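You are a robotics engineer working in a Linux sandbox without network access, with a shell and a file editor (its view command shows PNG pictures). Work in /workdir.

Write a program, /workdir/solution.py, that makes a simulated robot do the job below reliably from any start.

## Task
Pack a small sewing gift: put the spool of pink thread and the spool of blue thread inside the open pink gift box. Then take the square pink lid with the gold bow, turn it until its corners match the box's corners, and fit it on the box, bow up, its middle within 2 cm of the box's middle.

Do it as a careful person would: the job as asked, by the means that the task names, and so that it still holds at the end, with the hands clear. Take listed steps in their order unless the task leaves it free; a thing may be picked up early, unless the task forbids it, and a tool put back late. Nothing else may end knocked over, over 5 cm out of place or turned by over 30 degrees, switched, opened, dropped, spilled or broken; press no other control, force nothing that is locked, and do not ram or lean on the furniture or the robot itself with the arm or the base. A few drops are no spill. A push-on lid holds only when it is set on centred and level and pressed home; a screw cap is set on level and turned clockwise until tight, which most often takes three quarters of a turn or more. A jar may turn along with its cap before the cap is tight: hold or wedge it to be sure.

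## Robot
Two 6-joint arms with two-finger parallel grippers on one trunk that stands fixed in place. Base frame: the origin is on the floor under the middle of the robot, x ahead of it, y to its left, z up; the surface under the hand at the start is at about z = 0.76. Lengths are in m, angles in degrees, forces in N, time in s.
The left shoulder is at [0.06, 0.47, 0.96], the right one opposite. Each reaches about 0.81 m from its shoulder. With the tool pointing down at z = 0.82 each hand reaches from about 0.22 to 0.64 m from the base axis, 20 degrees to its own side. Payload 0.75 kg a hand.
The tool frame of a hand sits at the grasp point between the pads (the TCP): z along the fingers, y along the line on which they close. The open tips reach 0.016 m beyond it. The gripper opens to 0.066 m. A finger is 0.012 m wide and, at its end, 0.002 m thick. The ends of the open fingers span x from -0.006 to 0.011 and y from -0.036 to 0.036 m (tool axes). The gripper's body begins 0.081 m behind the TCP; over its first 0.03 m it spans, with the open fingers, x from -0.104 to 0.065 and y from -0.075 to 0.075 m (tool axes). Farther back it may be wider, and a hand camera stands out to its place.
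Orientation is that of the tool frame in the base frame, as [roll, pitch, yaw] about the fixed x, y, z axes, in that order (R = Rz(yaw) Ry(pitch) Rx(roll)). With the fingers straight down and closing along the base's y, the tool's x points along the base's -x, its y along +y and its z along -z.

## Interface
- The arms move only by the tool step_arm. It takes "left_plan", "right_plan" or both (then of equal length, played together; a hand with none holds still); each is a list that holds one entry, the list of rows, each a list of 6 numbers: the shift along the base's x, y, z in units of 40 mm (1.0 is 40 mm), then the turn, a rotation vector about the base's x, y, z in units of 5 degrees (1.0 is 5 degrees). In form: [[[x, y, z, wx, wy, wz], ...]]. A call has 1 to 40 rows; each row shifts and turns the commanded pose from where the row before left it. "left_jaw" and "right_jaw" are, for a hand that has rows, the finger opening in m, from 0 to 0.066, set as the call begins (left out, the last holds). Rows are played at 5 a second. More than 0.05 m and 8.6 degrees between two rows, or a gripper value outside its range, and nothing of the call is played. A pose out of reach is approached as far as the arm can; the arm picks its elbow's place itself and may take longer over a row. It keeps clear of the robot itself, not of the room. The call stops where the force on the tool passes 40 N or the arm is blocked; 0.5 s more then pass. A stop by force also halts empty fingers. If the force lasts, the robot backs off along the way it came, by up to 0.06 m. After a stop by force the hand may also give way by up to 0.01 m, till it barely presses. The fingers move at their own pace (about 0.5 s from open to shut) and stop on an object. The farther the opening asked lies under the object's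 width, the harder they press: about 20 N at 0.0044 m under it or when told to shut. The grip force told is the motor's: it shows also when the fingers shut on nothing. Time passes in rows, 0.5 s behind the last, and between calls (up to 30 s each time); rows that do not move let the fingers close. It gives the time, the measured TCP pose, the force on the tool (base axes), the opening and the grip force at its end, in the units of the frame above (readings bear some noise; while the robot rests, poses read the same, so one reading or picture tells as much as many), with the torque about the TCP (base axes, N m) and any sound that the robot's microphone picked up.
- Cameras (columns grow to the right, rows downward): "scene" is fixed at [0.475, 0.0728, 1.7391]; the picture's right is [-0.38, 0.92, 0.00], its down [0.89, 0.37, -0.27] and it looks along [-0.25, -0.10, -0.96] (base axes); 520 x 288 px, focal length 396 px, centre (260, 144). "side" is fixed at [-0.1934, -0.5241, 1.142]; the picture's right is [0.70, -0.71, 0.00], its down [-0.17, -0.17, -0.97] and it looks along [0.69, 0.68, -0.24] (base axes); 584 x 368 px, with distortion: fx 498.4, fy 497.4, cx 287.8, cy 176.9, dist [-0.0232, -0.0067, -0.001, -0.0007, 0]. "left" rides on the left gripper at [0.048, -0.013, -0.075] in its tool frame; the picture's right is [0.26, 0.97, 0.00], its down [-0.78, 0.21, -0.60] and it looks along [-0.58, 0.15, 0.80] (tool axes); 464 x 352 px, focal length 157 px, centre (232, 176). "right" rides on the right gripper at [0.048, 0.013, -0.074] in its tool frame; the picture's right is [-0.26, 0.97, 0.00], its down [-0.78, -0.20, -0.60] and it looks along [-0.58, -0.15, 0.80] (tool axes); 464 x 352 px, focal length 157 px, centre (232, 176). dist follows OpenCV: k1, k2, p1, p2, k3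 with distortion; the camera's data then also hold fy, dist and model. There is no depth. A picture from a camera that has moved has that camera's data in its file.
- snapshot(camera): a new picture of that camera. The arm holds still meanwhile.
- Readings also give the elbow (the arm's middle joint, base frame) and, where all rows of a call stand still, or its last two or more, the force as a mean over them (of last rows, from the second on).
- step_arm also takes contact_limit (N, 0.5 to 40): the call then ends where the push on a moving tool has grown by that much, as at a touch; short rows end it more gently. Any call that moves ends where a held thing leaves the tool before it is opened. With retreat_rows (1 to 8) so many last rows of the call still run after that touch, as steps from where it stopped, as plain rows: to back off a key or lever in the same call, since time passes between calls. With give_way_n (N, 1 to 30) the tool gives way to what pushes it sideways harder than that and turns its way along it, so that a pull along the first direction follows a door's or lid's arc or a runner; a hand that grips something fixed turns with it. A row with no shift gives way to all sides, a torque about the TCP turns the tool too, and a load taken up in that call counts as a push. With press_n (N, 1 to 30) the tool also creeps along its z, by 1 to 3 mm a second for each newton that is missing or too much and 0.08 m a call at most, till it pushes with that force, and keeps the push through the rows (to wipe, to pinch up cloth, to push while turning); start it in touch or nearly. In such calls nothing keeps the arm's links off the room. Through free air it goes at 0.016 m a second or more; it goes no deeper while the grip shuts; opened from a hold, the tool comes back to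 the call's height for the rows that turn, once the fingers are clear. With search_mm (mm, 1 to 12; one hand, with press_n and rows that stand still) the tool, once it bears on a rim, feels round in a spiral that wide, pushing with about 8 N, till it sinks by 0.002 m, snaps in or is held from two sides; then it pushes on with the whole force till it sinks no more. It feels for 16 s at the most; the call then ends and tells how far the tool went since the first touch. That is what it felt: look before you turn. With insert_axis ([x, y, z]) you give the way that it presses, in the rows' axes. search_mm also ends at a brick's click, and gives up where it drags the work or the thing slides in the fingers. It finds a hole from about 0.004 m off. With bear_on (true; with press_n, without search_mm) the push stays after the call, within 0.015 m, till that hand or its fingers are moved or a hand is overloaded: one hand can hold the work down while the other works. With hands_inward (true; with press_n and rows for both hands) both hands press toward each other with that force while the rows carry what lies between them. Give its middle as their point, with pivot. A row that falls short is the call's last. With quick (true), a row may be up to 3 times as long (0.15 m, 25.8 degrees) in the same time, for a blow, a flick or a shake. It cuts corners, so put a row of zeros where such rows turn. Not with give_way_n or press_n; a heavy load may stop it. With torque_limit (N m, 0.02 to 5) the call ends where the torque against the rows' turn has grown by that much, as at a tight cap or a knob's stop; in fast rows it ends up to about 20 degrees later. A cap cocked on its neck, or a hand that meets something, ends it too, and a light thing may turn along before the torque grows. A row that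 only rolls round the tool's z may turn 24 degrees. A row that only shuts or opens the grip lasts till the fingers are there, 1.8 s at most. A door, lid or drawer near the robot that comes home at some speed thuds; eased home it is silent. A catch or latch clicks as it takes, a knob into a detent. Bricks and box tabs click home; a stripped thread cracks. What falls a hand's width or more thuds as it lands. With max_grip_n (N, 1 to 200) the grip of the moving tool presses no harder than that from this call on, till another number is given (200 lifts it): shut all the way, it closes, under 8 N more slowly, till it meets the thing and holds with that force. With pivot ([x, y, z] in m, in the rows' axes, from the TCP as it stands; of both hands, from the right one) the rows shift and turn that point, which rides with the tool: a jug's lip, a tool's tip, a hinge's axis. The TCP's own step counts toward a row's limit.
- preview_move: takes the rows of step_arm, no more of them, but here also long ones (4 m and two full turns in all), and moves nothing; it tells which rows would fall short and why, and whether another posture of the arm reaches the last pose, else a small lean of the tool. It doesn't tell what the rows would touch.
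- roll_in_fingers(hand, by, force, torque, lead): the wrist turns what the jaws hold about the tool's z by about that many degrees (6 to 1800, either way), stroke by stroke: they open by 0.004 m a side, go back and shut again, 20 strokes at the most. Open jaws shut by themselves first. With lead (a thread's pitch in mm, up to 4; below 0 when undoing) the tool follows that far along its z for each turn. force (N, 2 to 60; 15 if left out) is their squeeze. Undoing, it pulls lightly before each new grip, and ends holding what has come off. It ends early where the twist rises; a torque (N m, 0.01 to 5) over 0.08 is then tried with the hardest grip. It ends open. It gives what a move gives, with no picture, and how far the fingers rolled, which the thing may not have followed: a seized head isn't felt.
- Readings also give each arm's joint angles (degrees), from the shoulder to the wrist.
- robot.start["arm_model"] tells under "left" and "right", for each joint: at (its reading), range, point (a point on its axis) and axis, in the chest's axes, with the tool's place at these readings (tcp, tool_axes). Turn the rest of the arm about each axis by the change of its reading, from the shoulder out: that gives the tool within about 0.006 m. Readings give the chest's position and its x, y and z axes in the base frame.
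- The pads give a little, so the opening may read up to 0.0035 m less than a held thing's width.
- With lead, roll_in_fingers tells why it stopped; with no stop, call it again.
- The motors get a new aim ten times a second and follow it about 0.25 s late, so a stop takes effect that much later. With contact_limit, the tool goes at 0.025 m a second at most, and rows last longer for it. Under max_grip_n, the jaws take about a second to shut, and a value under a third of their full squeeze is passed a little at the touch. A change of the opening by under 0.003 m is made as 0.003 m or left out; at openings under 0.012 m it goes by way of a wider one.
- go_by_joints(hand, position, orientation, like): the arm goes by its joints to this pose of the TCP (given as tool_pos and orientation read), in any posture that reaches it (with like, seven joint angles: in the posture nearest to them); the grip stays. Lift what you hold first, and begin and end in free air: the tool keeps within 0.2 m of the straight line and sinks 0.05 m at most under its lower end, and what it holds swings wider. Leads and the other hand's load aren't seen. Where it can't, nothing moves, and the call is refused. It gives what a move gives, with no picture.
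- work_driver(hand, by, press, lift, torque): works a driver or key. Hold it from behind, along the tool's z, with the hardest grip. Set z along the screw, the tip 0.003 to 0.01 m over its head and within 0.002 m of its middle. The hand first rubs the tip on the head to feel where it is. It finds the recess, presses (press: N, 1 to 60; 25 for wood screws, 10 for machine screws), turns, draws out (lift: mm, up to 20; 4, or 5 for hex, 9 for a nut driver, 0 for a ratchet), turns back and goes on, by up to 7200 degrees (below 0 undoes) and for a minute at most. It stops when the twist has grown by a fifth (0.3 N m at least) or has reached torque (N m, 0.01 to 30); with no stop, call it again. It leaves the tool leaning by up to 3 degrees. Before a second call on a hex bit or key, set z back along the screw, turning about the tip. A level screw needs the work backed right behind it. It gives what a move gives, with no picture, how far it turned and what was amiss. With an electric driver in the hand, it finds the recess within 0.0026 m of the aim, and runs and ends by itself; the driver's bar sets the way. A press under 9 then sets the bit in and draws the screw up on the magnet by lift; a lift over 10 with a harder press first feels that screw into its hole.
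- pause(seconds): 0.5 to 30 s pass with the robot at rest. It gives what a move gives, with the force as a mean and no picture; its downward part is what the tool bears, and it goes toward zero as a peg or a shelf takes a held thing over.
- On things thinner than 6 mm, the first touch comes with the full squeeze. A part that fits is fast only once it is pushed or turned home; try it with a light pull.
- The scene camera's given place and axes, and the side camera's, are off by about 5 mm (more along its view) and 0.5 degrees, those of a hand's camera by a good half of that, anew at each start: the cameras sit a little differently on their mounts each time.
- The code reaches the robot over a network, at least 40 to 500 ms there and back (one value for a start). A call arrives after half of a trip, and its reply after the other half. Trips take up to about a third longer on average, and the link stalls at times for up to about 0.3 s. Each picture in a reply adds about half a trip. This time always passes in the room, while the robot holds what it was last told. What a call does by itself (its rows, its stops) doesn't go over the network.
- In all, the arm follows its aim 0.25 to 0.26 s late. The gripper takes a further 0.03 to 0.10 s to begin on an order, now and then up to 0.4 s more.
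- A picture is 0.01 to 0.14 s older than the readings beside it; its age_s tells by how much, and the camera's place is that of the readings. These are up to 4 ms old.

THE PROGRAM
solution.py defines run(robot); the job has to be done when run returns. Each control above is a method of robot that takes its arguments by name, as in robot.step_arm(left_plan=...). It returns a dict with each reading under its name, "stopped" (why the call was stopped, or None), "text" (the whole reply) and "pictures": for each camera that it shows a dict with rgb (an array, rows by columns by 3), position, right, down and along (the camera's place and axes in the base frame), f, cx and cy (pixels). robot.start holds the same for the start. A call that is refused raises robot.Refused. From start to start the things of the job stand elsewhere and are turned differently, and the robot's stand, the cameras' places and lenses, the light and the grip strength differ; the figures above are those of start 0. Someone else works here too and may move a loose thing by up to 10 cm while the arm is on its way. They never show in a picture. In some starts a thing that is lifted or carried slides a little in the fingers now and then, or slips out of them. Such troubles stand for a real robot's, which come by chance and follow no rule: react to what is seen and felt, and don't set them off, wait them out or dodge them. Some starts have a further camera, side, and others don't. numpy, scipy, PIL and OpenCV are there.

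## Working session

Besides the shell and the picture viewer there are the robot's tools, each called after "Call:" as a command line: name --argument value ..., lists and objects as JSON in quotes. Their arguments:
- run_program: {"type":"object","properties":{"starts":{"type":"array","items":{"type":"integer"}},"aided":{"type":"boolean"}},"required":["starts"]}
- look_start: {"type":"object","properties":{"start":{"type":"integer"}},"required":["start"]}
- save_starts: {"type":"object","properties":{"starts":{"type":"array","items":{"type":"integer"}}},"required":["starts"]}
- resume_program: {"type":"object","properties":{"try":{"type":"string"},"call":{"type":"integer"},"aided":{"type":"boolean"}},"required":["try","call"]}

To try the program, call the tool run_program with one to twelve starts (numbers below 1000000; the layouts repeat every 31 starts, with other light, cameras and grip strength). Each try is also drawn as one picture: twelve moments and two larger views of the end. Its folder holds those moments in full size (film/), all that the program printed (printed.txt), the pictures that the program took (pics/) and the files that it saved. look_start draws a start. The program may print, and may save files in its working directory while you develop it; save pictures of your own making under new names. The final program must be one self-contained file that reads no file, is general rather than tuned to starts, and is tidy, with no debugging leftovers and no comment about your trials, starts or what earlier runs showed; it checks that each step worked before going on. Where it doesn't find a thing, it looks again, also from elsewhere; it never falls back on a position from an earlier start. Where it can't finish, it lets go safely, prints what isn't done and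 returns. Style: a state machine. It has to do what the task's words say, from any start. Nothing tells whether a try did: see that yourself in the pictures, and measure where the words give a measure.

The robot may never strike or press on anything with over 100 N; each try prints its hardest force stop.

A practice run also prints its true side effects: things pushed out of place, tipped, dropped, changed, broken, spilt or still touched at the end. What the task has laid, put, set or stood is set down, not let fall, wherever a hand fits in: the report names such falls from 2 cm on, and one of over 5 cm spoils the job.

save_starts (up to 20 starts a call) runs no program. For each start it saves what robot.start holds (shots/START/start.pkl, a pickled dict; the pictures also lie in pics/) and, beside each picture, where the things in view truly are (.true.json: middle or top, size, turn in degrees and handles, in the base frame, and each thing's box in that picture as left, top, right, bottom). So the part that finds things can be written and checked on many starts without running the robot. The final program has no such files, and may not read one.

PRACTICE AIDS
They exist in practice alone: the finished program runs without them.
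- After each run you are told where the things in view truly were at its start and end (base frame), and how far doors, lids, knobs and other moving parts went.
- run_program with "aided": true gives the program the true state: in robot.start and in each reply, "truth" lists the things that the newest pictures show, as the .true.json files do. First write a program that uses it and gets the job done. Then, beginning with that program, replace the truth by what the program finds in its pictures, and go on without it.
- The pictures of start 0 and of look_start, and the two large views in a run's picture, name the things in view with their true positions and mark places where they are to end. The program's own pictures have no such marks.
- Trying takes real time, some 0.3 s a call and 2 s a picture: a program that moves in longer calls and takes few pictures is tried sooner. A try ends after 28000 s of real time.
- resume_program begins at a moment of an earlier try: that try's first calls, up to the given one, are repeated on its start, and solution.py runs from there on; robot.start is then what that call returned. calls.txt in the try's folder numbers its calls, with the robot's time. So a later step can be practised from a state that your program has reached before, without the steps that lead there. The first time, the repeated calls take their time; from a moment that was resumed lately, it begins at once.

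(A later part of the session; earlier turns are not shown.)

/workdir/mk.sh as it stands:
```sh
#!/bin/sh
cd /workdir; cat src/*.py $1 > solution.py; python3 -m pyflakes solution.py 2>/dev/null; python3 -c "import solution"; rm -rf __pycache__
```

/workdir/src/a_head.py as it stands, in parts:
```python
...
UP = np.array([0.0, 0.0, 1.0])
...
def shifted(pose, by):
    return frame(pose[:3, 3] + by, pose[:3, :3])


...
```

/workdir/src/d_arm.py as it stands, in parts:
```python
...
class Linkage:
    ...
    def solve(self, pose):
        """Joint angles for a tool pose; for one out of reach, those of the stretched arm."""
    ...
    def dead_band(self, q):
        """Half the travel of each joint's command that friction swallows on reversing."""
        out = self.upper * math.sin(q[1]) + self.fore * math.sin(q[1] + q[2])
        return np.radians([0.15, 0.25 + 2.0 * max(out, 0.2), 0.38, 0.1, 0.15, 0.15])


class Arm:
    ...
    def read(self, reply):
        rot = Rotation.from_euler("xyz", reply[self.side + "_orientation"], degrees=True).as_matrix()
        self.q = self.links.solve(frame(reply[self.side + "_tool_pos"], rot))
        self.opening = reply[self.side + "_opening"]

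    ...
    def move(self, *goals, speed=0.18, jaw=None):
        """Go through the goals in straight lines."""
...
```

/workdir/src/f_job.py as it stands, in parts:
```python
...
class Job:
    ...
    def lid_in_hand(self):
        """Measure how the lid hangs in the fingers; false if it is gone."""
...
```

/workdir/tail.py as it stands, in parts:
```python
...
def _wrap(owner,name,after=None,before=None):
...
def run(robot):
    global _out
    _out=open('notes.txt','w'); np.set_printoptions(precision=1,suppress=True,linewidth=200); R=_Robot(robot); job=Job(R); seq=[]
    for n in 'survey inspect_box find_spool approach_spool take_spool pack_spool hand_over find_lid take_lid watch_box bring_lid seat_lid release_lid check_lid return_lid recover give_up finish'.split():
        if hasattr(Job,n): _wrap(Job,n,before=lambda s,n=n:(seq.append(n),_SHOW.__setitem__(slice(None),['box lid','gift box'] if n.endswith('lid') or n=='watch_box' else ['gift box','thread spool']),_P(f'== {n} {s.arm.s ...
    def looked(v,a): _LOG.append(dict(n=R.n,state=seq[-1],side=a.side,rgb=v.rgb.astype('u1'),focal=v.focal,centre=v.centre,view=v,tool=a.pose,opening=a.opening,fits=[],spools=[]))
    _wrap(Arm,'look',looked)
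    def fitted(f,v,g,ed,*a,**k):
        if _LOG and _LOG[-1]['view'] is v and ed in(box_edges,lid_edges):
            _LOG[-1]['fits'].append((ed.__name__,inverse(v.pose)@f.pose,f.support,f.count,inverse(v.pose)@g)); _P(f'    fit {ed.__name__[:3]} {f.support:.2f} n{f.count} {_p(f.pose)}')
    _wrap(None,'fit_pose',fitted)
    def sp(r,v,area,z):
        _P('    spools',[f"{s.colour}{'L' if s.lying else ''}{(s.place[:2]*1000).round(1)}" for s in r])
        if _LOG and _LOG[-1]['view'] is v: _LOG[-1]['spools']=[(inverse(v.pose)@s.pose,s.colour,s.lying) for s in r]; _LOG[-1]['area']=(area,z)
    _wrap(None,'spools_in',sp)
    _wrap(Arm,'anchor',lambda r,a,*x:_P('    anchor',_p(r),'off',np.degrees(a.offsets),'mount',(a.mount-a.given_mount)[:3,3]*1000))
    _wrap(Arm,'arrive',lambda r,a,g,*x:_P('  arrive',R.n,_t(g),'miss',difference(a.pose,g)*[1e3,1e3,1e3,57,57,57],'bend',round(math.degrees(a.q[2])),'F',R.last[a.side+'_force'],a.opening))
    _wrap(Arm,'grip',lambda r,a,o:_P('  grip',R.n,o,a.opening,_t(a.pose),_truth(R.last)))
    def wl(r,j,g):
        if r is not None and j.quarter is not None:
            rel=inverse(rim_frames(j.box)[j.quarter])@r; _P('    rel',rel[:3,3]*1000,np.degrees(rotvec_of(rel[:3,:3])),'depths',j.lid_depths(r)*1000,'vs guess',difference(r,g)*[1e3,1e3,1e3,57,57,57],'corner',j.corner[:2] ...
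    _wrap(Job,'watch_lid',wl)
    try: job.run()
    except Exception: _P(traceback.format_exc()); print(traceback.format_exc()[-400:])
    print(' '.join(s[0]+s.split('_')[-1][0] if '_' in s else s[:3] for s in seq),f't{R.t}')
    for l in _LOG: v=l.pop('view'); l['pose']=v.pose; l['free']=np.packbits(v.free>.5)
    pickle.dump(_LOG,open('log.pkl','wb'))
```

```bash
cd /workdir && cat src/d_arm.py src/e_plan.py
```

```text
# ---------------------------------------------------------------- arms

JOINT_LOW = np.radians([-170, -85, 22, -165, 8, -165])
JOINT_HIGH = np.radians([170, 76, 160, 165, 120, 165])
OPEN, EMPTY = 0.066, 0.007
TRAVEL_Z = 0.94
SIDEWAYS = np.array([0.0, 1.0, 0.0])


class Stopped(Exception):
    """A move ended early: the arm met something or the held thing left the fingers."""


def tool_rotation(heading, lean=0.0):
    """Fingers down with the camera looking along heading, then leant to point that way."""
    return turn_z(heading) @ turn(SIDEWAYS * (math.pi - lean))


def heading_of(tool):
    return math.atan2(-tool[0, 1], tool[1, 1])


def aimed_at(target, heading, lean, distance):
    """Tool pose that has the target in the open part of the hand's picture, this far beyond the TCP."""
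    return frame(target, tool_rotation(heading, lean)) @ frame([-0.02, 0, -distance])


class Linkage:
    """Arm kinematics in the angles: waist, lean, elbow bend, forearm roll, wrist bend, tool roll."""

    def __init__(self, start, side):
        model = start["arm_model"][side]
        points = np.array(model["point"])
        self.shoulder = points[1] + start["chest position"]
        chain = [points[1], points[3], points[5], model["tcp"]]
        self.upper, self.fore, self.hand = np.linalg.norm(np.diff(chain, axis=0), axis=1)

    def forward(self, q):
        upper = turn_z(q[0]) @ turn(SIDEWAYS * q[1])
        fore = upper @ turn(SIDEWAYS * q[2])
        tool = fore @ Rotation.from_euler("ZYZ", q[3:]).as_matrix()
        return frame(self.shoulder + self.upper * upper[:, 2] + self.fore * fore[:, 2] + self.hand * tool[:, 2], tool)

    def solve(self, pose):
        """Joint angles for a tool pose; for one out of reach, those of the stretched arm."""
        wrist = pose[:3, 3] - self.hand * pose[:3, 2] - self.shoulder
        span = min(np.linalg.norm(wrist), self.upper + self.fore - 1e-6)
        bend = math.acos(np.clip((span ** 2 - self.upper ** 2 - self.fore ** 2) / (2 * self.upper * self.fore), -1, 1))
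        waist = math.atan2(wrist[1], wrist[0])
        lean = (math.atan2(math.hypot(wrist[0], wrist[1]), wrist[2])
                - math.atan2(self.fore * math.sin(bend), self.upper + self.fore * math.cos(bend)))
        m = (turn_z(waist) @ turn(SIDEWAYS * (lean + bend))).T @ pose[:3, :3]
        return np.array([waist, lean, bend, math.atan2(m[1, 2], m[0, 2]),
                         math.acos(np.clip(m[2, 2], -1, 1)), math.atan2(m[2, 1], -m[2, 0])])

    def dead_band(self, q):
        """Half the travel of each joint's command that friction swallows on reversing."""
        out = self.upper * math.sin(q[1]) + self.fore * math.sin(q[1] + q[2])
        return np.radians([0.15, 0.25 + 2.0 * max(out, 0.2), 0.38, 0.1, 0.15, 0.15])


class Arm:
    """One arm and its camera. Poses are true ones: the readings plus joint offsets learnt by sight."""

    def __init__(self, robot, side):
        self.robot, self.side = robot, side
        self.links = Linkage(robot.start, side)
        self.offsets = np.zeros(6)
        self.doubt = np.diag(np.radians([1.2, 1.2, 1.8, 2.5, 2.5, 2.5]) ** 2)
        self.slack = np.zeros(6)
        self.calibrated = False
        self.read(robot.start)
        self.command = self.links.forward(self.q)
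        picture = robot.start["pictures"][side]
        self.given_mount = self.mount = inverse(self.command) @ View(picture).pose
        self.finger_pictures = [picture["rgb"]] if self.opening > OPEN - 0.001 else []

    @property
    def pose(self):
        return self.links.forward(self.q + self.offsets)

    def read(self, reply):
        rot = Rotation.from_euler("xyz", reply[self.side + "_orientation"], degrees=True).as_matrix()
        self.q = self.links.solve(frame(reply[self.side + "_tool_pos"], rot))
        self.opening = reply[self.side + "_opening"]

    def joints_for(self, pose):
        return self.links.solve(pose) - self.offsets

    def bearing(self, place):
        return math.atan2(place[1] - self.links.shoulder[1], place[0] - self.links.shoulder[0])

    def strain(self, pose):
        """Cost of a pose: it grows as the arm stretches or the wrist twists, and is infinite out of range."""
        q = self.joints_for(pose)
        if any(np.any(angles < JOINT_LOW) or np.any(angles > JOINT_HIGH) for angles in (q, q + self.offsets)):
            return math.inf
        bend, roll = np.degrees(q[[2, 5]])
        return (max(52 - bend, 0) / 14) ** 2 + (roll / 130) ** 4

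    def eased(self, pose):
        """The pose, leant outwards as far as the arm needs to hold it with a bent elbow."""
        outwards = turn_z(self.bearing(pose[:3, 3])) @ SIDEWAYS * -math.radians(2)
        for _ in range(25):
            if self.links.solve(pose)[2] > math.radians(30):
                break
            pose = advanced(pose, np.r_[0, 0, 0, outwards])
        return pose

    def raised(self, pose, z=TRAVEL_Z):
        return self.eased(shifted(pose, UP * max(0.0, z - pose[2, 3])))

    def play(self, commands, jaw=None):
        """Send commanded poses as rows."""
        rows, last = [], self.command
        for pose in commands:
            step = difference(pose, last)
            parts = max(1, math.ceil(max(np.linalg.norm(step[:3]) / 0.045, np.linalg.norm(step[3:]) / 0.14)))
            rows += [[float(v) for v in np.r_[step[:3] / 0.04, np.degrees(step[3:]) / 5] / parts]] * parts
            last = pose
        options = {} if jaw is None else {self.side + "_jaw": float(jaw)}
        for first in range(0, len(rows), 40):
            reply = self.robot.step_arm(**{self.side + "_plan": [rows[first:first + 40]]}, **options)
            self.read(reply)
            if reply["stopped"]:
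                self.command, self.slack = self.links.forward(self.q), np.zeros(6)
                raise Stopped(reply["stopped"])
        self.command = last

    def follow(self, joint_path, jaw=None):
        """Lead each joint through the path, taking up its dead band whenever it reverses."""
        bias = self.links.solve(self.command) - self.q - self.slack * self.links.dead_band(self.q)
        commands, last = [], self.q
        for q in joint_path:
            travel = q - last
            self.slack = self.slack + (np.sign(travel) - self.slack) * ramp(np.abs(travel), 0.0004, 0.002)
            aim = q + bias + self.slack * self.links.dead_band(q)
            aim[2] = max(aim[2], math.radians(12))
            commands.append(self.links.forward(aim))
            last = q
        self.play(commands + commands[-1:], jaw)

    def move(self, *goals, speed=0.18, jaw=None):
        """Go through the goals in straight lines."""
        path, last = [], self.pose
        for goal in goals:
            step = difference(goal, last)
            rows = max(1, math.ceil(5 * max(np.linalg.norm(step[:3]), 0.28 * np.linalg.norm(step[3:])) / speed))
            path += [self.joints_for(advanced(last, step * k / rows)) for k in range(1, rows + 1)]
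            last = goal
        self.follow(path, jaw)

    def travel(self, goal, speed=0.18, jaw=None):
        """Rise above the things, cross over with the wrist turning within its range, and come down to the goal."""
        start, end = self.raised(self.pose), self.raised(goal)
        before, after = (self.bearing(pose[:3, 3]) + wrap(heading_of(pose) - self.bearing(pose[:3, 3]))
                         for pose in (start, end))
        rest = difference(end, frame(start[:3, 3], turn_z(after - before) @ start[:3, :3]))
        between = [self.eased(advanced(frame(start[:3, 3], turn_z((after - before) * share) @ start[:3, :3]),
                                       rest * share)) for share in (0.25, 0.5, 0.75)]
        self.move(start, *between, end, goal, speed=speed, jaw=jaw)

    def arrive(self, goal, speed, across, height):
        """Go to the goal, then correct what friction and sag have left until it is met this closely."""
        self.move(goal, speed=speed)
        for _ in range(4):
            miss = difference(goal, self.pose)
            if np.linalg.norm(miss[:2]) < across and abs(miss[2]) < height and np.linalg.norm(miss[3:]) < 8 * across:
                break
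            self.follow([self.joints_for(goal)])

    def grip(self, opening):
        self.play([self.command] * 5, opening)

    def look(self):
        picture = self.robot.snapshot(camera=self.side)["pictures"][self.side]
        view = View(picture)
        self.q = self.links.solve(view.pose @ inverse(self.given_mount))
        if self.opening > OPEN - 0.001 and len(self.finger_pictures) < 6:
            self.finger_pictures.append(picture["rgb"])
            blend = View({**picture, "rgb": np.mean(self.finger_pictures, axis=0)})
            blend.pose = self.given_mount
            fit = fit_fingers(blend, self.opening)
            if fit.support > 0.65:
                self.mount = inverse(fit.pose) @ self.given_mount
        view.pose = self.pose @ self.mount
        hide_fingers(view, self.pose, self.opening)
        return view

    def anchor(self, view, seen, expected):
        """Learn joint offsets from a thing seen standing on the table; correct the view and return its pose."""
        before = self.pose
        known = frame([*expected[:2, 3], TABLE_Z],
                      turn_z(yaw_of(seen) + wrap(yaw_of(expected) - yaw_of(seen), math.pi / 2)))
        in_hand = inverse(before) @ seen
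        slopes = np.stack([difference(self.links.forward(self.q + self.offsets + 1e-4 * joint) @ in_hand, seen) / 1e-4
                           for joint in np.eye(6)], axis=1)
        miss = difference(known, seen)
        noise = np.diag(np.r_[0.008, 0.008, 0.002, np.radians([0.5, 0.5, 1.2])] ** 2)
        self.doubt = self.doubt + np.eye(6) * math.radians(0.2) ** 2
        total = slopes @ self.doubt @ slopes.T + noise
        for rows in ([0, 1, 2, 3, 4, 5], [2, 3, 4]):
            weights = np.linalg.inv(total[np.ix_(rows, rows)])
            if miss[rows] @ weights @ miss[rows] < 25:
                gain = self.doubt @ slopes[rows].T @ weights
                self.offsets = self.offsets + gain @ miss[rows]
                self.doubt = self.doubt - gain @ slopes[rows] @ self.doubt
                self.calibrated = True
                break
        view.pose = self.pose @ self.mount
        return self.pose @ in_hand



# ---------------------------------------------------------------- choosing poses

PADS = np.array([0.003, 0.0, 0.006])
SLOT = 0.021


def cheapest(arm, options, opening, box, spools):
    """Of (cost, tool pose) options, the best one that the arm reaches with room for the hand, with its cost."""
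    cloud, best = hand_cloud(opening), (math.inf, None)
    for cost, pose in sorted(((cost + arm.strain(pose), pose) for cost, pose in options), key=lambda o: o[0]):
        if cost >= best[0]:
            break
        room = clearance(apply(pose, cloud), box, spools)
        cost += (max(0.016 - room, 0) / 0.007) ** 2
        if room > 0.003 and cost < best[0]:
            best = cost, pose
    return best


def plan_pick(arm, spool, box, others):
    """Cost, tool pose and opening for taking a spool."""
    if spool.lying:
        ways = [([yaw_of(spool.pose) + k * math.pi / 2 for k in turns], opening)
                for turns, opening in (((0, 2), 0.05), ((1, 3), OPEN))]
    else:
        ways = [(arm.bearing(spool.place) + np.radians(np.arange(-120, 121, 15)), 0.05)]
    middle = spool.place + UP * (0.015 if spool.lying else 0.031)
    plans = []
    for headings, opening in ways:
        options = [((lean / 12) ** 2, frame(middle, tool_rotation(heading, math.radians(lean))) @ frame(-PADS))
                   for heading in headings for lean in range(-32, 33, 8)]
        plans.append((*cheapest(arm, options, opening, box, others), opening))
    return min(plans, key=lambda plan: plan[0])


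def release_opening(held):
    by_the_ends = held.lying and abs(held.pose[1, 0]) > 0.7
    return (SPOOL_HEIGHT if by_the_ends else 2 * SPOOL_RADIUS) + 0.012


def put_down(held, spot, heading, lean):
    """Cost and tool pose that set a held spool on a spot."""
    rot = tool_rotation(heading, math.radians(lean))
    tilt = tilt_of(rot @ held.pose[:3, :3])
    foot = spot + UP * (held.spread * math.sin(tilt) - 0.001)
    return (math.degrees(tilt) / 11) ** 2, frame(foot, rot) @ frame(-held.place)


def plan_packing(arm, held, box, packed):
    """Cost and tool pose for setting a held spool into the box, leaving room for another."""
    options = []
    for k, along, aside, drop in product(range(4), (-SLOT, SLOT, -0.028, 0.028), (0, -0.009, 0.009), (0, 0.007, 0.014)):
        spot = apply(box, SIDES[k] @ [along, aside, BOX_FLOOR + drop])
        if all(apart(spot, other.place) > held.spread + other.spread + 0.003 for other in packed):
            for lean in (0, 5, 10, 15, 20):
                cost, pose = put_down(held, spot, yaw_of(box) + k * math.pi / 2, lean)
                options.append((cost + drop / 0.004, pose))
    return cheapest(arm, options, release_opening(held), box, packed)


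def plan_handover(arm, other, held, box, spools):
    """Cost and tool pose for standing a held spool on a free spot that the other arm reaches too."""
    options = []
    for x, y in product(np.arange(0.24, 0.45, 0.02), np.arange(-0.2, 0.21, 0.02)):
        spot = np.array([x, y, TABLE_Z])
        beside_box = np.abs(apply(inverse(box), spot)[:2]).max() > BOX_HALF + 0.045
        if beside_box and all(apart(spot, spool.place) > 0.06 for spool in spools):
            taking = other.strain(frame(spot + UP * 0.04, tool_rotation(other.bearing(spot), math.radians(5))))
            for aside, lean in product((0, -0.7, 0.7), (0, 8, 16)):
                cost, pose = put_down(held, spot, arm.bearing(spot) + aside, lean)
                options.append((cost + taking, pose))
    return cheapest(arm, options, release_opening(held), box, spools)


def rim_frames(box):
    """The four poses in which the lid stands square on the level of the rim."""
    return [box @ frame(UP * BOX_HEIGHT, side) for side in SIDES]


def seating_strain(arm, rim, grasp):
    return arm.strain(shifted(rim @ grasp, UP * 0.02))


def plan_lid_grasp(arm, lid, box):
    """Tool pose in the lid's frame that pinches the bow's knot and can also be reached over the box."""
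    best = math.inf, None
    for heading, lean in product((0, math.pi), np.radians(np.arange(0, 46, 5))):
        grasp = (frame(UP * (LID_HEIGHT + 0.014 * math.cos(lean) + 0.009 * math.sin(lean)), tool_rotation(heading, lean))
                 @ frame(-PADS))
        cost = (arm.strain(lid @ grasp) + min(seating_strain(arm, rim, grasp) for rim in rim_frames(box))
                + (lean / 0.5) ** 2)
        if cost < best[0]:
            best = cost, grasp
    return best[1]


def hooked(rim, corner, tilt, outward, height):
    """Lid pose dipping towards a corner, which lies outward of its place and at this height over the rim."""
    dip = turn(unit(np.cross(UP, corner)) * math.radians(tilt))
    return rim @ frame(corner * (LID_HALF + outward) + UP * height, dip) @ frame(-corner * LID_HALF)
```

```bash
cd /workdir && cat src/f_job.py
```

```text
# ---------------------------------------------------------------- the job

PARKS = ((0.26, 0.52, 1.05), (0.12, 0.70, 1.10))
LOOKOUTS = [np.array([x, y, TABLE_Z]) for x, y in
            ((0.35, -0.2), (0.42, 0.0), (0.27, -0.05), (0.3, -0.38), (0.48, -0.25), (0.35, 0.2), (0.35, 0.42))]
BOX_CORNERS, LID_CORNERS = block_corners(BOX_HALF, BOX_HEIGHT), block_corners(LID_HALF, LID_HEIGHT)
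HANDOVER_COST = 2.0
# The lid's way onto the box, as (tilt, outward, height) of its low corner: it hooks over that corner of the box,
# is drawn in against both walls, and only then comes level.
HOVER, DIPPED, DRAWN_IN = (7, 0.005, 0.008), (7, 0.005, -0.006), (7, -0.0015, -0.007)
SUNK, HOME = (4, -0.002, -0.020), (0, 0.0, -0.031)


def on_table(pose):
    return frame([*pose[:2, 3], TABLE_Z], turn_z(yaw_of(pose)))


def best_fit(view, guesses, edges_of):
    fits = [fit_pose(view, guess, edges_of, 0.03, (8, 8, 10), (14, 10, 6, 4, 3, 2, 2)) for guess in guesses]
    return max(fits, key=lambda fit: fit.count * fit.support)


class Job:
    """The state machine: each state is a method that returns the next one."""

    def __init__(self, robot):
        self.robot = robot
        self.left, self.right = Arm(robot, "left"), Arm(robot, "right")
        self.arm = self.right
        self.overview = self.box = self.lid = self.spool = None
        self.held_spool = self.held_lid = None
        self.quarter = self.corner = None
        self.packed, self.loose, self.set_in = [], [], set()
        self.closed = False

    def run(self):
        visits, state = Counter(), self.survey
        while state:
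            visits[state] += 1
            if visits[state] > (24 if state == self.inspect_box else 10):
                state = None if state == self.give_up else self.give_up
                continue
            try:
                state = state()
            except (Stopped, self.robot.Refused) as reason:
                print("A move was cut short:", reason)
                state = self.give_up if state == self.give_up else self.recover
        for colour in self.missing():
            print(f"Not done: the {colour} spool is not in the box.")
        print("Done: both spools are in the box and the lid is on." if self.closed else "Not done: the lid is not on.")

    # ------------------------------------------------------------ moving and looking

    def other(self, arm):
        return self.left if arm is self.right else self.right

    def park(self, arm, place=PARKS[0]):
        place = np.multiply(place, [1, 1 if arm is self.left else -1, 1])
        if apart(place, arm.pose[:3, 3]) > 0.05:
            arm.travel(frame(place, tool_rotation(arm.bearing(place))), speed=0.28)

    def use(self, arm):
        """Give the middle of the table to this arm."""
        self.park(self.other(arm))
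        self.arm = arm
        return arm

    def look_from_above(self, place=PARKS[0]):
        for arm in (self.other(self.arm), self.arm):
            self.park(arm, place)
        self.overview = View(self.robot.snapshot(camera="scene")["pictures"]["scene"])

    def look(self, arm):
        view = arm.look()
        if self.held_spool and arm is self.arm:
            view.hide(apply(arm.pose @ self.held_spool.pose, self.held_spool.outline), 6)
        return view

    def look_at(self, arm, target, lean, distance, aside=0.0):
        """A picture of a place, taken from the arm's side of it or turned aside from there."""
        poses = (arm.raised(aimed_at(target, arm.bearing(target) + aside * share, math.radians(lean + more), distance))
                 for share in (1, 0.5, 0) for more in (0, -10, -20, 10))
        pose = next((pose for pose in poses if arm.strain(pose) < math.inf), None)
        if pose is not None:
            arm.travel(pose, jaw=None if self.held_spool else OPEN)
        return self.look(arm)

    def sight_box(self, arm, view, expected):
        """The box's pose in a hand's picture, or None; the sight also calibrates the arm."""
        fit = best_fit(view, (expected, search_box(view, around(expected[:3, 3], 0.13))[1]), box_edges)
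        return arm.anchor(view, fit.pose, expected) if fit.support > 0.62 and fit.count > 45 else None

    def look_at_box(self, arm, aside=0.0):
        """Update the box's place from a hand's picture and return that, or None if the box is not seen."""
        view = self.look_at(arm, self.box[:3, 3] + UP * 0.05, 12, 0.17, aside)
        box = self.sight_box(arm, view, self.box)
        if box is None:
            return None
        self.box = on_table(box)
        return view

    def sight_spools(self, view, area):
        view.hide(apply(self.box, BOX_CORNERS), 2)
        return spools_in(view, area, TABLE_Z)

    def missing(self):
        return [colour for colour in WANTED if all(spool.colour != colour for spool in self.packed)]

    # ------------------------------------------------------------ states: the box

    def survey(self):
        """Find the box from above, or else with the hands' cameras."""
        for place in PARKS:
            self.look_from_above(place)
            score, guess = search_box(self.overview, WORK_AREA)
            if score > 0.55:
                self.box = fit_on_table(self.overview, guess, box_edges).pose
                return self.inspect_box
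        for target in LOOKOUTS:
            arm = self.arm if self.held_spool else self.use(self.left if target[1] > 0.1 else self.right)
            view = self.look_at(arm, target, 10, 0.26)
            box = self.sight_box(arm, view, search_box(view, WORK_AREA)[1])
            if box is not None:
                self.box = on_table(box)
                return self.inspect_box
        return self.survey

    def inspect_box(self):
        """Measure where the box is and see which spools are in it."""
        arm, sights = self.use(self.arm), []
        for aside in (0.0, 1.0, -1.0):
            before = self.box[:3, 3]
            view = self.look_at_box(arm, aside)
            if view is None:
                continue
            if apart(self.box[:3, 3], before) > 0.025:
                return self.inspect_box
            sights.append(spools_in(view, around(self.box[:3, 3], BOX_HALF), TABLE_Z + BOX_FLOOR))
            self.packed = max(sights, key=len)
            for spool, colour in zip([spool for spool in self.packed if spool.colour is None],
                                     [colour for colour in self.missing() if colour in self.set_in]):
                spool.colour = colour
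            if all(spool.colour for spool in self.packed) and not self.set_in & set(self.missing()):
                break
        if not sights:
            return self.survey
        if self.held_spool:
            return self.pack_spool
        return self.find_spool if self.missing() else self.find_lid

    # ------------------------------------------------------------ states: the spools

    def find_spool(self):
        """Look at the spools from the side until the thread of a missing one shows."""
        colour = self.missing()[0]
        self.set_in.discard(colour)
        seen = self.loose + self.sight_spools(self.overview, WORK_AREA)
        targets = [(spool.place, 0.0) for wanted in (colour, None) for spool in seen if spool.colour == wanted]
        for target, aside in targets + [(target, aside) for aside in (0.0, 1.0) for target in LOOKOUTS]:
            arm = self.use(self.left if target[1] > 0.1 else self.right)
            self.loose = self.sight_spools(self.look_at(arm, target, 20, 0.19, aside), around(target, 0.2))
            self.spool = next((spool for spool in self.loose if spool.colour == colour), None)
            if self.spool:
                return self.approach_spool
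        return self.survey

    def pick_plan(self, arm):
        return plan_pick(arm, self.spool, self.box, [spool for spool in self.loose if spool is not self.spool])

    def packing_costs(self, arm, held):
        """Costs of packing a held spool with this arm, and of leaving that to the other one."""
        upright = Spool(inverse(frame(UP * 0.037, tool_rotation(0))), held.colour)
        return (plan_packing(arm, held, self.box, self.packed)[0],
                plan_packing(self.other(arm), upright, self.box, self.packed)[0] + HANDOVER_COST)

    def fetching_cost(self, arm):
        cost, grasp, _ = self.pick_plan(arm)
        return cost if grasp is None else cost + min(self.packing_costs(arm, self.spool.seen_from(grasp)))

    def refind_spool(self, view):
        """Update the spools from a close picture; false if the wanted one is no longer to be seen."""
        old = self.spool
        near = self.sight_spools(view, around(old.place, 0.14))
        same = [spool for spool in near if spool.colour == old.colour
                or (spool.colour is None and apart(spool.place, old.place) < 0.012)]
        self.loose = near + [spool for spool in self.loose
                             if spool is not old and all(apart(spool.place, new.place) > 0.025 for new in near)]
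        if same:
            self.spool = min(same, key=lambda spool: apart(spool.place, old.place))
            self.spool.colour = old.colour
        return bool(same)

    def approach_spool(self):
        """Bring the arm that suits best over the spool."""
        arm = self.use(min((self.right, self.left), key=self.fetching_cost))
        if not arm.calibrated and self.look_at_box(arm) is None:
            return self.survey
        return self.take_spool if self.refind_spool(self.look_at(arm, self.spool.place, 12, 0.17)) else self.survey

    def take_spool(self):
        """Look once more from just above the spool, then grip and lift it."""
        arm, planned = self.arm, self.spool
        _, grasp, opening = self.pick_plan(arm)
        if grasp is None:
            return self.survey
        arm.travel(shifted(grasp, UP * 0.045), jaw=opening)
        if not self.refind_spool(self.look(arm)):
            return self.survey
        if apart(self.spool.place, planned.place) > 0.008 or self.spool.lying != planned.lying:
            return self.take_spool
        grasp = shifted(grasp, self.spool.place - planned.place)
        arm.arrive(shifted(grasp, UP * 0.03), 0.08, 0.002, 0.006)
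        arm.arrive(grasp, 0.05, 0.002, 0.004)
        arm.grip(0.0)
        self.held_spool = self.spool.seen_from(arm.pose)
        self.held_spool.place[1] = 0.0
        self.loose.remove(self.spool)
        arm.move(shifted(arm.pose, UP * 0.03), speed=0.08)
        return self.inspect_box if arm.opening > EMPTY else self.recover

    def set_down(self, goal):
        """Lower the held spool until it stands, let go and rise."""
        arm = self.arm
        arm.arrive(shifted(goal, UP * 0.045), 0.1, 0.003, 0.01)
        arm.arrive(shifted(goal, UP * 0.010), 0.06, 0.003, 0.005)
        arm.arrive(goal, 0.03, 0.005, 0.002)
        opening, self.held_spool = release_opening(self.held_spool), None
        arm.grip(opening)
        arm.move(shifted(arm.pose, UP * 0.04), arm.raised(arm.pose), speed=0.09)

    def pack_spool(self):
        """Set the held spool into the box, if this arm reaches in well enough."""
        arm = self.arm
        if arm.opening < EMPTY:
            return self.recover
        own, handed = self.packing_costs(arm, self.held_spool)
        if handed < own:
            return self.hand_over
        _, goal = plan_packing(arm, self.held_spool, self.box, self.packed)
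        if goal is None:
            return self.give_up
        arm.travel(arm.raised(goal))
        if fit_pose(self.look(arm), self.box, box_edges, 0.002, 0.5, (5, 3, 2)).support < 0.45:
            return self.inspect_box
        self.set_in.add(self.held_spool.colour)
        self.set_down(goal)
        return self.inspect_box

    def hand_over(self):
        """Stand the held spool where the other arm can take it."""
        arm, held = self.arm, self.held_spool
        _, goal = plan_handover(arm, self.other(arm), held, self.box, self.loose)
        if goal is None:
            return self.give_up
        known = len(self.loose)
        near = self.sight_spools(self.look_at(arm, apply(goal, held.place), 12, 0.17), around(goal[:3, 3], 0.1))
        self.loose += [spool for spool in near if all(apart(spool.place, old.place) > 0.02 for old in self.loose)]
        if len(self.loose) > known:
            return self.hand_over
        arm.travel(arm.raised(goal))
        self.set_down(goal)
        self.spool = Spool(on_table(goal @ held.pose), held.colour, held.lying)
        self.loose.append(self.spool)
        return self.approach_spool

    # ------------------------------------------------------------ states: the lid

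    def sight_lid(self, view, expected):
        """The lid's pose in the left hand's picture, be it flat or aslant on something; or None."""
        flat = [search_lid(view, around(expected[:3, 3], 0.14), z)[1] for z in (TABLE_Z, TABLE_Z + 0.04, RIM_Z - 0.02)]
        for tilts in ([], [0.35], [0.7]):
            aslant = [pose @ frame([0, 0, 0], turn(side[:, 0] * tilt)) for pose, side, tilt in product(flat, SIDES, tilts)]
            fit = best_fit(view, aslant or [expected] + flat, lid_edges)
            if fit.support > 0.6 and fit.count > 50:
                return self.left.anchor(view, fit.pose, expected)
        return None

    def find_lid(self):
        """Find the lid from above, then measure it with the left hand's camera."""
        self.look_from_above()
        arm = self.use(self.left)
        matches = sorted((search_lid(self.overview, WORK_AREA, z) for z in (TABLE_Z, RIM_Z - 0.02)), key=lambda m: -m[0])
        guesses = [fit_on_table(self.overview, pose, lid_edges).pose for score, pose in matches if score > 0.3]
        for guess in guesses + [frame(target) for target in reversed(LOOKOUTS)]:
            self.lid = self.sight_lid(self.look_at(arm, guess[:3, 3] + UP * LID_HEIGHT, 8, 0.16), guess)
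            if self.lid is not None:
                return self.take_lid
        return self.find_lid

    def take_lid(self):
        """Pinch the knot of the bow, lift the lid and see how it hangs."""
        arm = self.left
        grasp = plan_lid_grasp(arm, self.lid, self.box)
        if grasp is None:
            return self.give_up
        arm.travel(self.lid @ shifted(grasp, UP * 0.045), jaw=OPEN)
        planned, self.lid = self.lid, self.sight_lid(arm.look(), self.lid)
        if self.lid is None:
            return self.find_lid
        self.lid = self.lid @ frame([0, 0, 0], turn_z(math.pi * (self.lid[:3, 0] @ planned[:3, 0] < 0)))
        if apart(self.lid[:3, 3], planned[:3, 3]) > 0.012 or self.lid[:3, 0] @ planned[:3, 0] < 0.99:
            return self.take_lid
        arm.grip(0.042)
        arm.arrive(self.lid @ shifted(grasp, UP * 0.008), 0.06, 0.0015, 0.004)
        arm.arrive(self.lid @ grasp, 0.04, 0.0015, 0.002)
        arm.grip(0.0)
        self.held_lid = inverse(arm.pose) @ self.lid
        arm.move(shifted(arm.pose, self.lid[:3, 2] * 0.04), speed=0.06)
        arm.move(arm.raised(arm.pose, TRAVEL_Z + 0.01), speed=0.12)
        return self.watch_box if self.lid_in_hand() else self.recover

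    def lid_in_hand(self):
        """Measure how the lid hangs in the fingers; false if it is gone."""
        if self.left.opening < EMPTY:
            return False
        fit = best_fit(self.left.look(), [self.left.pose @ self.held_lid], lid_edges)
        if fit.support > 0.5:
            self.held_lid = inverse(self.left.pose) @ fit.pose
        return True

    def watching_view(self, lid):
        """The right hand's picture without the left hand, and without the lid if its pose is given."""
        view = self.right.look()
        for part in hand_parts(self.left.opening):
            view.hide(apply(self.left.pose, part), 4)
        if lid is not None:
            view.hide(apply(lid, LID_CORNERS), 4)
        return view

    def watch_box(self):
        """Post the right hand beside the box, so that its camera sees box and lid together."""
        for heading, lean in product((90, 70, 105), (50, 40)):
            pose = aimed_at(self.box[:3, 3] + UP * 0.085, math.radians(heading), math.radians(lean), 0.22)
            if self.right.strain(pose) == math.inf:
                continue
            self.right.travel(pose, jaw=OPEN)
            box = self.sight_box(self.right, self.watching_view(self.left.pose @ self.held_lid), self.box)
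            if box is not None:
                moved, self.box = apart(box[:3, 3], self.box[:3, 3]), box
                return self.watch_box if moved > 0.025 else self.bring_lid
        self.look_from_above()
        score, guess = search_box(self.overview, WORK_AREA)
        if score > 0.55:
            self.box = fit_on_table(self.overview, guess, box_edges).pose
        return self.watch_box

    def watch_lid(self, guess):
        """The lid's pose beside the box in the right hand's picture, or None; also follows small moves of the box."""
        view = self.watching_view(None)
        lid = fit_pose(view, guess, lid_edges, 0.01, 4, (10, 6, 4, 3, 2, 2))
        view.hide(apply(lid.pose, LID_CORNERS), 4)
        box = fit_pose(view, self.box, box_edges, (0.01, 0.01, 0.0003), (0.1, 0.1, 4), (8, 5, 3, 2, 2))
        if lid.support < 0.35 or box.support < 0.55:
            return None
        self.box = box.pose
        return lid.pose

    def follow_lid(self):
        """Tie the held lid's pose to what the right hand sees; false if it is not seen."""
        lid = self.watch_lid(self.left.pose @ self.held_lid)
        if lid is not None:
            self.held_lid = inverse(self.left.pose) @ lid
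        return lid is not None

    def tool_for(self, stage):
        return hooked(rim_frames(self.box)[self.quarter], self.corner, *stage) @ inverse(self.held_lid)

    def lid_depths(self, lid):
        """How far each corner of the lid's skirt is below the rim."""
        return BOX_HEIGHT - apply(inverse(self.box) @ lid, LID_CORNERS[::2])[:, 2]

    def bring_lid(self):
        """Turn the lid to match the box and hold it just over the rim, one corner low."""
        arm, rims = self.left, rim_frames(self.box)
        self.quarter = min(range(4), key=lambda k: seating_strain(arm, rims[k], inverse(self.held_lid)))
        homeward = apply(inverse(rims[self.quarter]), arm.links.shoulder)
        self.corner = np.array([math.copysign(1, homeward[0]), math.copysign(1, homeward[1]), 0])
        above = shifted(self.tool_for(HOVER), UP * 0.012)
        if arm.strain(above) == math.inf:
            return self.return_lid
        arm.travel(above, speed=0.12)
        if not self.lid_in_hand():
            return self.recover
        for _ in range(5):
            if not self.follow_lid():
                return self.watch_box
            miss = difference(self.tool_for(HOVER) @ self.held_lid, arm.pose @ self.held_lid)
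            if np.linalg.norm(miss[:2]) < 0.003 and abs(miss[2]) < 0.007 and np.linalg.norm(miss[3:]) < 0.025:
                return self.seat_lid
            arm.arrive(self.tool_for(HOVER), 0.05, 0.0015, 0.005)
        return self.bring_lid

    def seat_lid(self):
        """Hook the lid over the box, level it and press it home; lift it again if it catches on the rim."""
        arm = self.left
        arm.arrive(self.tool_for(DIPPED), 0.03, 0.002, 0.002)
        if self.follow_lid():
            arm.arrive(self.tool_for(DRAWN_IN), 0.015, 0.0015, 0.004)
            arm.move(self.tool_for(SUNK), speed=0.02)
            if self.sunk_by(0.003):
                arm.move(self.tool_for(HOME), speed=0.02)
                if self.sunk_by(0.020):
                    return self.release_lid
        arm.move(shifted(arm.pose, UP * 0.04), speed=0.05)
        return self.watch_box if self.lid_in_hand() else self.recover

    def sunk_by(self, depth):
        return self.follow_lid() and self.lid_depths(self.left.pose @ self.held_lid).min() > depth

    def release_lid(self):
        """Open the fingers and rise."""
        arm = self.left
        self.lid, self.held_lid = arm.pose @ self.held_lid, None
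        arm.grip(0.04)
        arm.move(shifted(arm.pose, UP * 0.03), arm.raised(arm.pose), speed=0.08)
        return self.check_lid

    def check_lid(self):
        """With the hand away, see that the lid sits low, level and in the middle."""
        self.park(self.left)
        lid = self.watch_lid(self.lid)
        self.closed = (lid is not None and self.lid_depths(lid).min() > 0.018
                       and apart(lid[:3, 3], self.box[:3, 3]) < 0.01)
        return self.finish if self.closed else self.find_lid

    def put_lid_back(self):
        arm = self.left
        goal = self.lid @ inverse(self.held_lid)
        arm.travel(shifted(goal, UP * 0.02), speed=0.12)
        arm.arrive(goal, 0.04, 0.005, 0.003)
        self.held_lid = None
        arm.grip(0.04)

    def return_lid(self):
        """Lay the lid back where it was taken, to grip it anew."""
        self.put_lid_back()
        return self.find_lid

    # ------------------------------------------------------------ states: trouble and end

    def recover(self):
        """Rise clear, feel whether the hand still holds its thing, and look at the table anew."""
        arm = self.arm
        arm.move(arm.raised(arm.pose), speed=0.08)
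        if arm.opening < EMPTY:
            self.held_spool = self.held_lid = None
        if self.held_lid is not None:
            return self.watch_box
        if self.held_spool is None:
            arm.grip(OPEN)
        return self.survey if self.missing() else self.find_lid

    def give_up(self):
        """Set down what is held, and stop."""
        if self.held_lid is not None:
            self.put_lid_back()
        if self.held_spool:
            _, goal = plan_handover(self.arm, self.arm, self.held_spool, self.box, self.loose)
            self.arm.travel(self.arm.raised(goal))
            self.set_down(goal)
        return self.finish

    def finish(self):
        """Take both hands clear."""
        for arm in (self.other(self.arm), self.arm):
            self.park(arm)


def run(robot):
    Job(robot).run()
```

```bash
cd /workdir && cat show.py lidlog.sh t7.py t5.py dev.py; ls runs runs/009*; cat shots/0/pics/*scene.true.json | head -80
```

```text
"""show.py run cols scale [state-or-numbers...]: overlays of logged hand views"""
from dev import *
import sys
S=lib()
def mkview(l):
    p=l['pose']; v=S.View(dict(rgb=l['rgb'],position=p[:3,3],right=p[:3,0],down=p[:3,1],along=p[:3,2],f=l['focal'][0],cx=l['centre'][0]+.5,cy=l['centre'][1]+.5))
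    S.hide_fingers(v,l['tool'],l['opening']); return v
def loadlog(run): return pickle.load(open(f'runs/{run}/log.pkl','rb'))
if __name__=='__main__':
    run,cols,k=sys.argv[1],int(sys.argv[2]),float(sys.argv[3]); sel=sys.argv[4:]; ims=[]
    for l in loadlog(run):
        if sel and l['state'] not in sel and str(l['n']) not in sel: continue
        v=mkview(l); items=[]
        for name in('box_edges','lid_edges'):
            fs=[f for f in l['fits'] if f[0]==name]
            if fs: items.append((v.pose@max(fs,key=lambda f:f[2]*f[3])[1],getattr(S,name)))
        im=draw(S,v,items,k)
        for p,c,ly in l['spools']:
            w=v.pose@p; px=v.project(w[:3,3]+[0,0,.017 if ly else .043]); cv2.putText(im,(c or '?')[0]+('L' if ly else ''),tuple((px*k).astype(int)),0,.6,(0,0,255),2)
        im=im[:int(im.shape[0]*.66)]
        cv2.putText(im,f"{l['n']} {l['state']} {l['side'][0]}",(5,15),0,.5,(0,255,255),1); ims.append(im)
    grid(ims[:24],cols)
#!/bin/sh
for r in "$@"; do echo "#### $r"; sed -n '/== bring_lid/,$p' runs/$r/notes.txt | grep -E "rel |== (seat|release|recover|find|check|take|ret|give)|!!|arrive|right lid|right box" | sed 's/vs guess/vg/; s/corner.*F/F/; s/  */ /g' | cut -c1-170; done
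import re,sys,numpy as np
np.set_printoptions(precision=1,suppress=True,linewidth=200)
for run in sys.argv[1:]:
    txt=open(f'runs/{run}/notes.txt').read()
    for blk in txt.split('== ')[1:]:
        if not blk.startswith('seat_lid'): continue
        bx=[np.array(list(map(float,m))) for m in re.findall(r'fit box [\d.]+ n\d+ \((\S+) (\S+) \S+ y(\S+) ',blk)]
        rel=[np.array(list(map(float,m.split()))) for m in re.findall(r'rel \[([^\]]*)\]',blk)]
        dep=[np.array(list(map(float,m.split()))) for m in re.findall(r'depths \[([^\]]*)\]',blk)]
        c=re.findall(r'corner \[([^\]]*)\]',blk)
        if len(bx)<2 or len(rel)<2: print(run,'short'); continue
        c=np.array(list(map(float,c[0].split())))
        d=bx[1]-bx[0]; a=np.radians(bx[0][2]); dl=np.array([[np.cos(a),np.sin(a)],[-np.sin(a),np.cos(a)]])@d[:2]
        print(run,'box push',np.abs(dl),f'turn {d[2]:.1f}','out at sunk',rel[1][:2]*c,'depth',dep[1].min(),dep[1].max(),'final',dep[-1].min(), 'box total',np.linalg.norm((bx[-1]-bx[0])[:2]).round(1))
from dev import *
import time,math
S=lib()
class R: pass
for s in range(31):
    d,T=load(s); r=R(); r.start=d; j=S.Job(r); j.box=tpose(S,T['box']); j.box[2,3]=.76; out=f'{s:2d}'; t0=time.time()
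    j.loose=[S.Spool(S.frame([*t['centre'][:2],.76]),None) for t in T['spools']]
    for sp in j.loose[:2]:
        j.spool=sp; arm=min((j.right,j.left),key=j.fetching_cost); c,g,o=j.pick_plan(arm); h=sp.seen_from(g); own,hand=j.packing_costs(arm,h)
        out+=f' | {arm.side[0]} pick {c:.1f} l{180-np.degrees(S.tilt_of(g)):.0f} own {own:.1f} hand {hand:.1f}'
        if hand<own:
            c,g=S.plan_handover(arm,j.other(arm),h,j.box,j.loose); out+=f' spot {c:.1f} {g[:2,3].round(2)}'; arm=j.other(arm); h=S.Spool(S.inverse(S.frame(S.UP*.037,S.tool_rotation(0))),None)
        c,g=S.plan_packing(arm,h,j.box,j.packed); p=S.apply(g,h.place); out+=f' l{180-np.degrees(S.tilt_of(g)):.0f} z{(p[2]-.764)*1000:.0f} b{np.degrees(arm.joints_for(g)[2]):.0f}'; j.packed.append(S.Spool(S.frame([*p[:2],.764]),None))
    lid=tpose(S,T['lid']); g=S.plan_lid_grasp(j.left,lid,j.box); out+=f' | lid l{180-np.degrees(S.tilt_of(g)):.0f} st {min(S.seating_strain(j.left,r,g) for r in S.rim_frames(j.box)):.1f}'
    p=S.aimed_at(j.box[:3,3]+S.UP*.085,math.pi/2,math.radians(50),.22); out+=f' obs {j.right.strain(p):.1f}'
    print(out,f'{time.time()-t0:.0f}s')
import pickle,json,glob,numpy as np,cv2
np.set_printoptions(precision=2,suppress=True,linewidth=200)
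def load(s):
    d=pickle.load(open(f'shots/{s}/start.pkl','rb')); th={}
    for f in glob.glob(f'shots/{s}/pics/*.true.json'):
        for t in json.load(open(f))['things']:
            if 'centre' in t and t['name'] in ('box lid','gift box','thread spool'): th[(t['name'],tuple(t['centre']))]=t
    T={'spools':[t for t in th.values() if t['name']=='thread spool']}
    for t in th.values():
        if t['name']!='thread spool': T[t['name'].split()[-1]]=t
    return d,T
def grid(ims,cols,out='v/t.png'):
    H=max(i.shape[0] for i in ims);W=max(i.shape[1] for i in ims)
    ims=[cv2.copyMakeBorder(i,0,H-i.shape[0],0,W-i.shape[1],0) for i in ims]
    while len(ims)%cols: ims.append(np.zeros_like(ims[0]))
    cv2.imwrite(out,np.vstack([np.hstack(ims[i:i+cols]) for i in range(0,len(ims),cols)]))
def crop(rgb,x,y,n,k,interp=cv2.INTER_NEAREST):
    return cv2.resize(cv2.getRectSubPix(np.ascontiguousarray(rgb[:,:,::-1]),(n,n),(int(x)+.5*(n%2==0),int(y)+.5*(n%2==0))),None,fx=k,fy=k,interpolation=interp)
def lib(*names):
    ns={}
    exec(compile(''.join(open(f).read() for f in sorted(glob.glob('src/*.py')) if not names or f[4] in names),'lib','exec'),ns)
    import types; return types.SimpleNamespace(**ns,ns=ns)
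def tpose(S,t): return S.frame([t['centre'][0],t['centre'][1],t['foot_top_z'][0]],S.turn_z(np.radians(t['yaw'])))
def draw(S,view,items,k=2):
    im=cv2.resize((view.rgb*(0.6+0.4*view.free[...,None])).astype('u1')[:,:,::-1],None,fx=k,fy=k,interpolation=cv2.INTER_CUBIC)
    for pose,ed in items:
        pts,px,nm,kd=S.edge_points(view,pose,ed); off,w,ins=S.find_edges(view,px,nm,kd,2)
        for p,o,ww in zip(px,off,w): cv2.circle(im,tuple(((p+.5)*k-.5).round().astype(int)),1,(0,255,0) if ww>.3 and abs(o)<.8 else (0,0,255),-1)
    return im
runs:
003_start0
004_start0
004_start1
004_start2
005_start3
005_start6
005_start9
006_start3
007_start0
007_start9
008_start1
008_start10
008_start16
009_start0
009_start1
009_start16
009_start9

runs/009_start0:
calls.txt
film
film.png
log.pkl
notes.txt
pics
printed.txt
solution.py

runs/009_start1:
calls.txt
film
film.png
log.pkl
notes.txt
pics
printed.txt
solution.py

runs/009_start16:
calls.txt
film
film.png
log.pkl
notes.txt
pics
printed.txt
solution.py

runs/009_start9:
calls.txt
film
film.png
log.pkl
notes.txt
pics
printed.txt
solution.py
{"time_s": 0.0, "things": [{"name": "thread spool", "centre": [0.375, -0.077, 0.781], "size": [0.028, 0.028, 0.043], "yaw": -67.0, "tilt": 0, "foot_top_z": [0.76, 0.803], "box": [214, 186, 227, 200]}, {"name": "gift box", "top": [0.402, 0.047, 0.764], "size": [0.124, 0.124], "yaw": -5.0}, {"name": "thread spool", "centre": [0.459, -0.153, 0.781], "size": [0.028, 0.028, 0.043], "yaw": -172.0, "tilt": 0, "foot_top_z": [0.76, 0.803], "box": [169, 206, 184, 220]}, {"name": "box lid", "centre": [0.332, 0.215, 0.786], "size": [0.139, 0.139, 0.052], "yaw": -5.0, "tilt": 0, "foot_top_z": [0.76, 0.812], "box": [302, 193, 381, 265]}, {"name": "gift box", "centre": [0.402, 0.047, 0.808], "size": [0.131,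 0.131, 0.097], "yaw": -5.0, "tilt": 0, "foot_top_z": [0.76, 0.857], "box": [223, 181, 304, 263]}, {"name": "thread spool", "centre": [0.416, -0.27, 0.781], "size": [0.028, 0.028, 0.043], "yaw": -90.0, "tilt": 0, "foot_top_z": [0.76, 0.803], "box": [132, 170, 149, 185]}]}
```

```bash
cd /workdir && python3 - <<'E'
import re
p='src/f_job.py'; s=open(p).read()
s=s.replace("(7, -0.0015, -0.007)","(7, -0.0008, -0.007)").replace("(4, -0.002, -0.020)","(4, -0.0013, -0.020)")
s=s.replace("""        arm.move(shifted(arm.pose, UP * 0.04), speed=0.05)
        return self.watch_box if self.lid_in_hand() else self.recover
""","""        arm.move(shifted(arm.pose, UP * 0.04), speed=0.05)
        return self.bring_lid if self.lid_in_hand() else self.recover
""")
s=s.replace("HANDOVER_COST = 2.0","HANDOVER_COST = 2.5")
open(p,'w').write(s)
p='tail.py'; s=open(p).read()
s=s.replace("""    _wrap(Arm,'grip',""","""    _J=[]
    _wrap(Arm,'play',lambda r,a,c,*x:_J.append(dict(n=R.n,side=a.side,state=seq[-1],cmd=a.links.solve(a.command),q=a.q.copy(),slack=a.slack.copy(),opening=a.opening,rows=len(c),band=a.links.dead_band(a.q),aim=getattr(a,'_aim',None))))
    _wrap(Arm,'follow',None,lambda a,path,*x:setattr(a,'_aim',path[-1].copy()))
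    _wrap(Arm,'grip',""")
s=s.replace("pickle.dump(_LOG,open('log.pkl','wb'))","pickle.dump(_LOG,open('log.pkl','wb')); pickle.dump(_J,open('joints.pkl','wb'))")
open(p,'w').write(s)
E
./mk.sh tail.py
```

```text
(no output)
```

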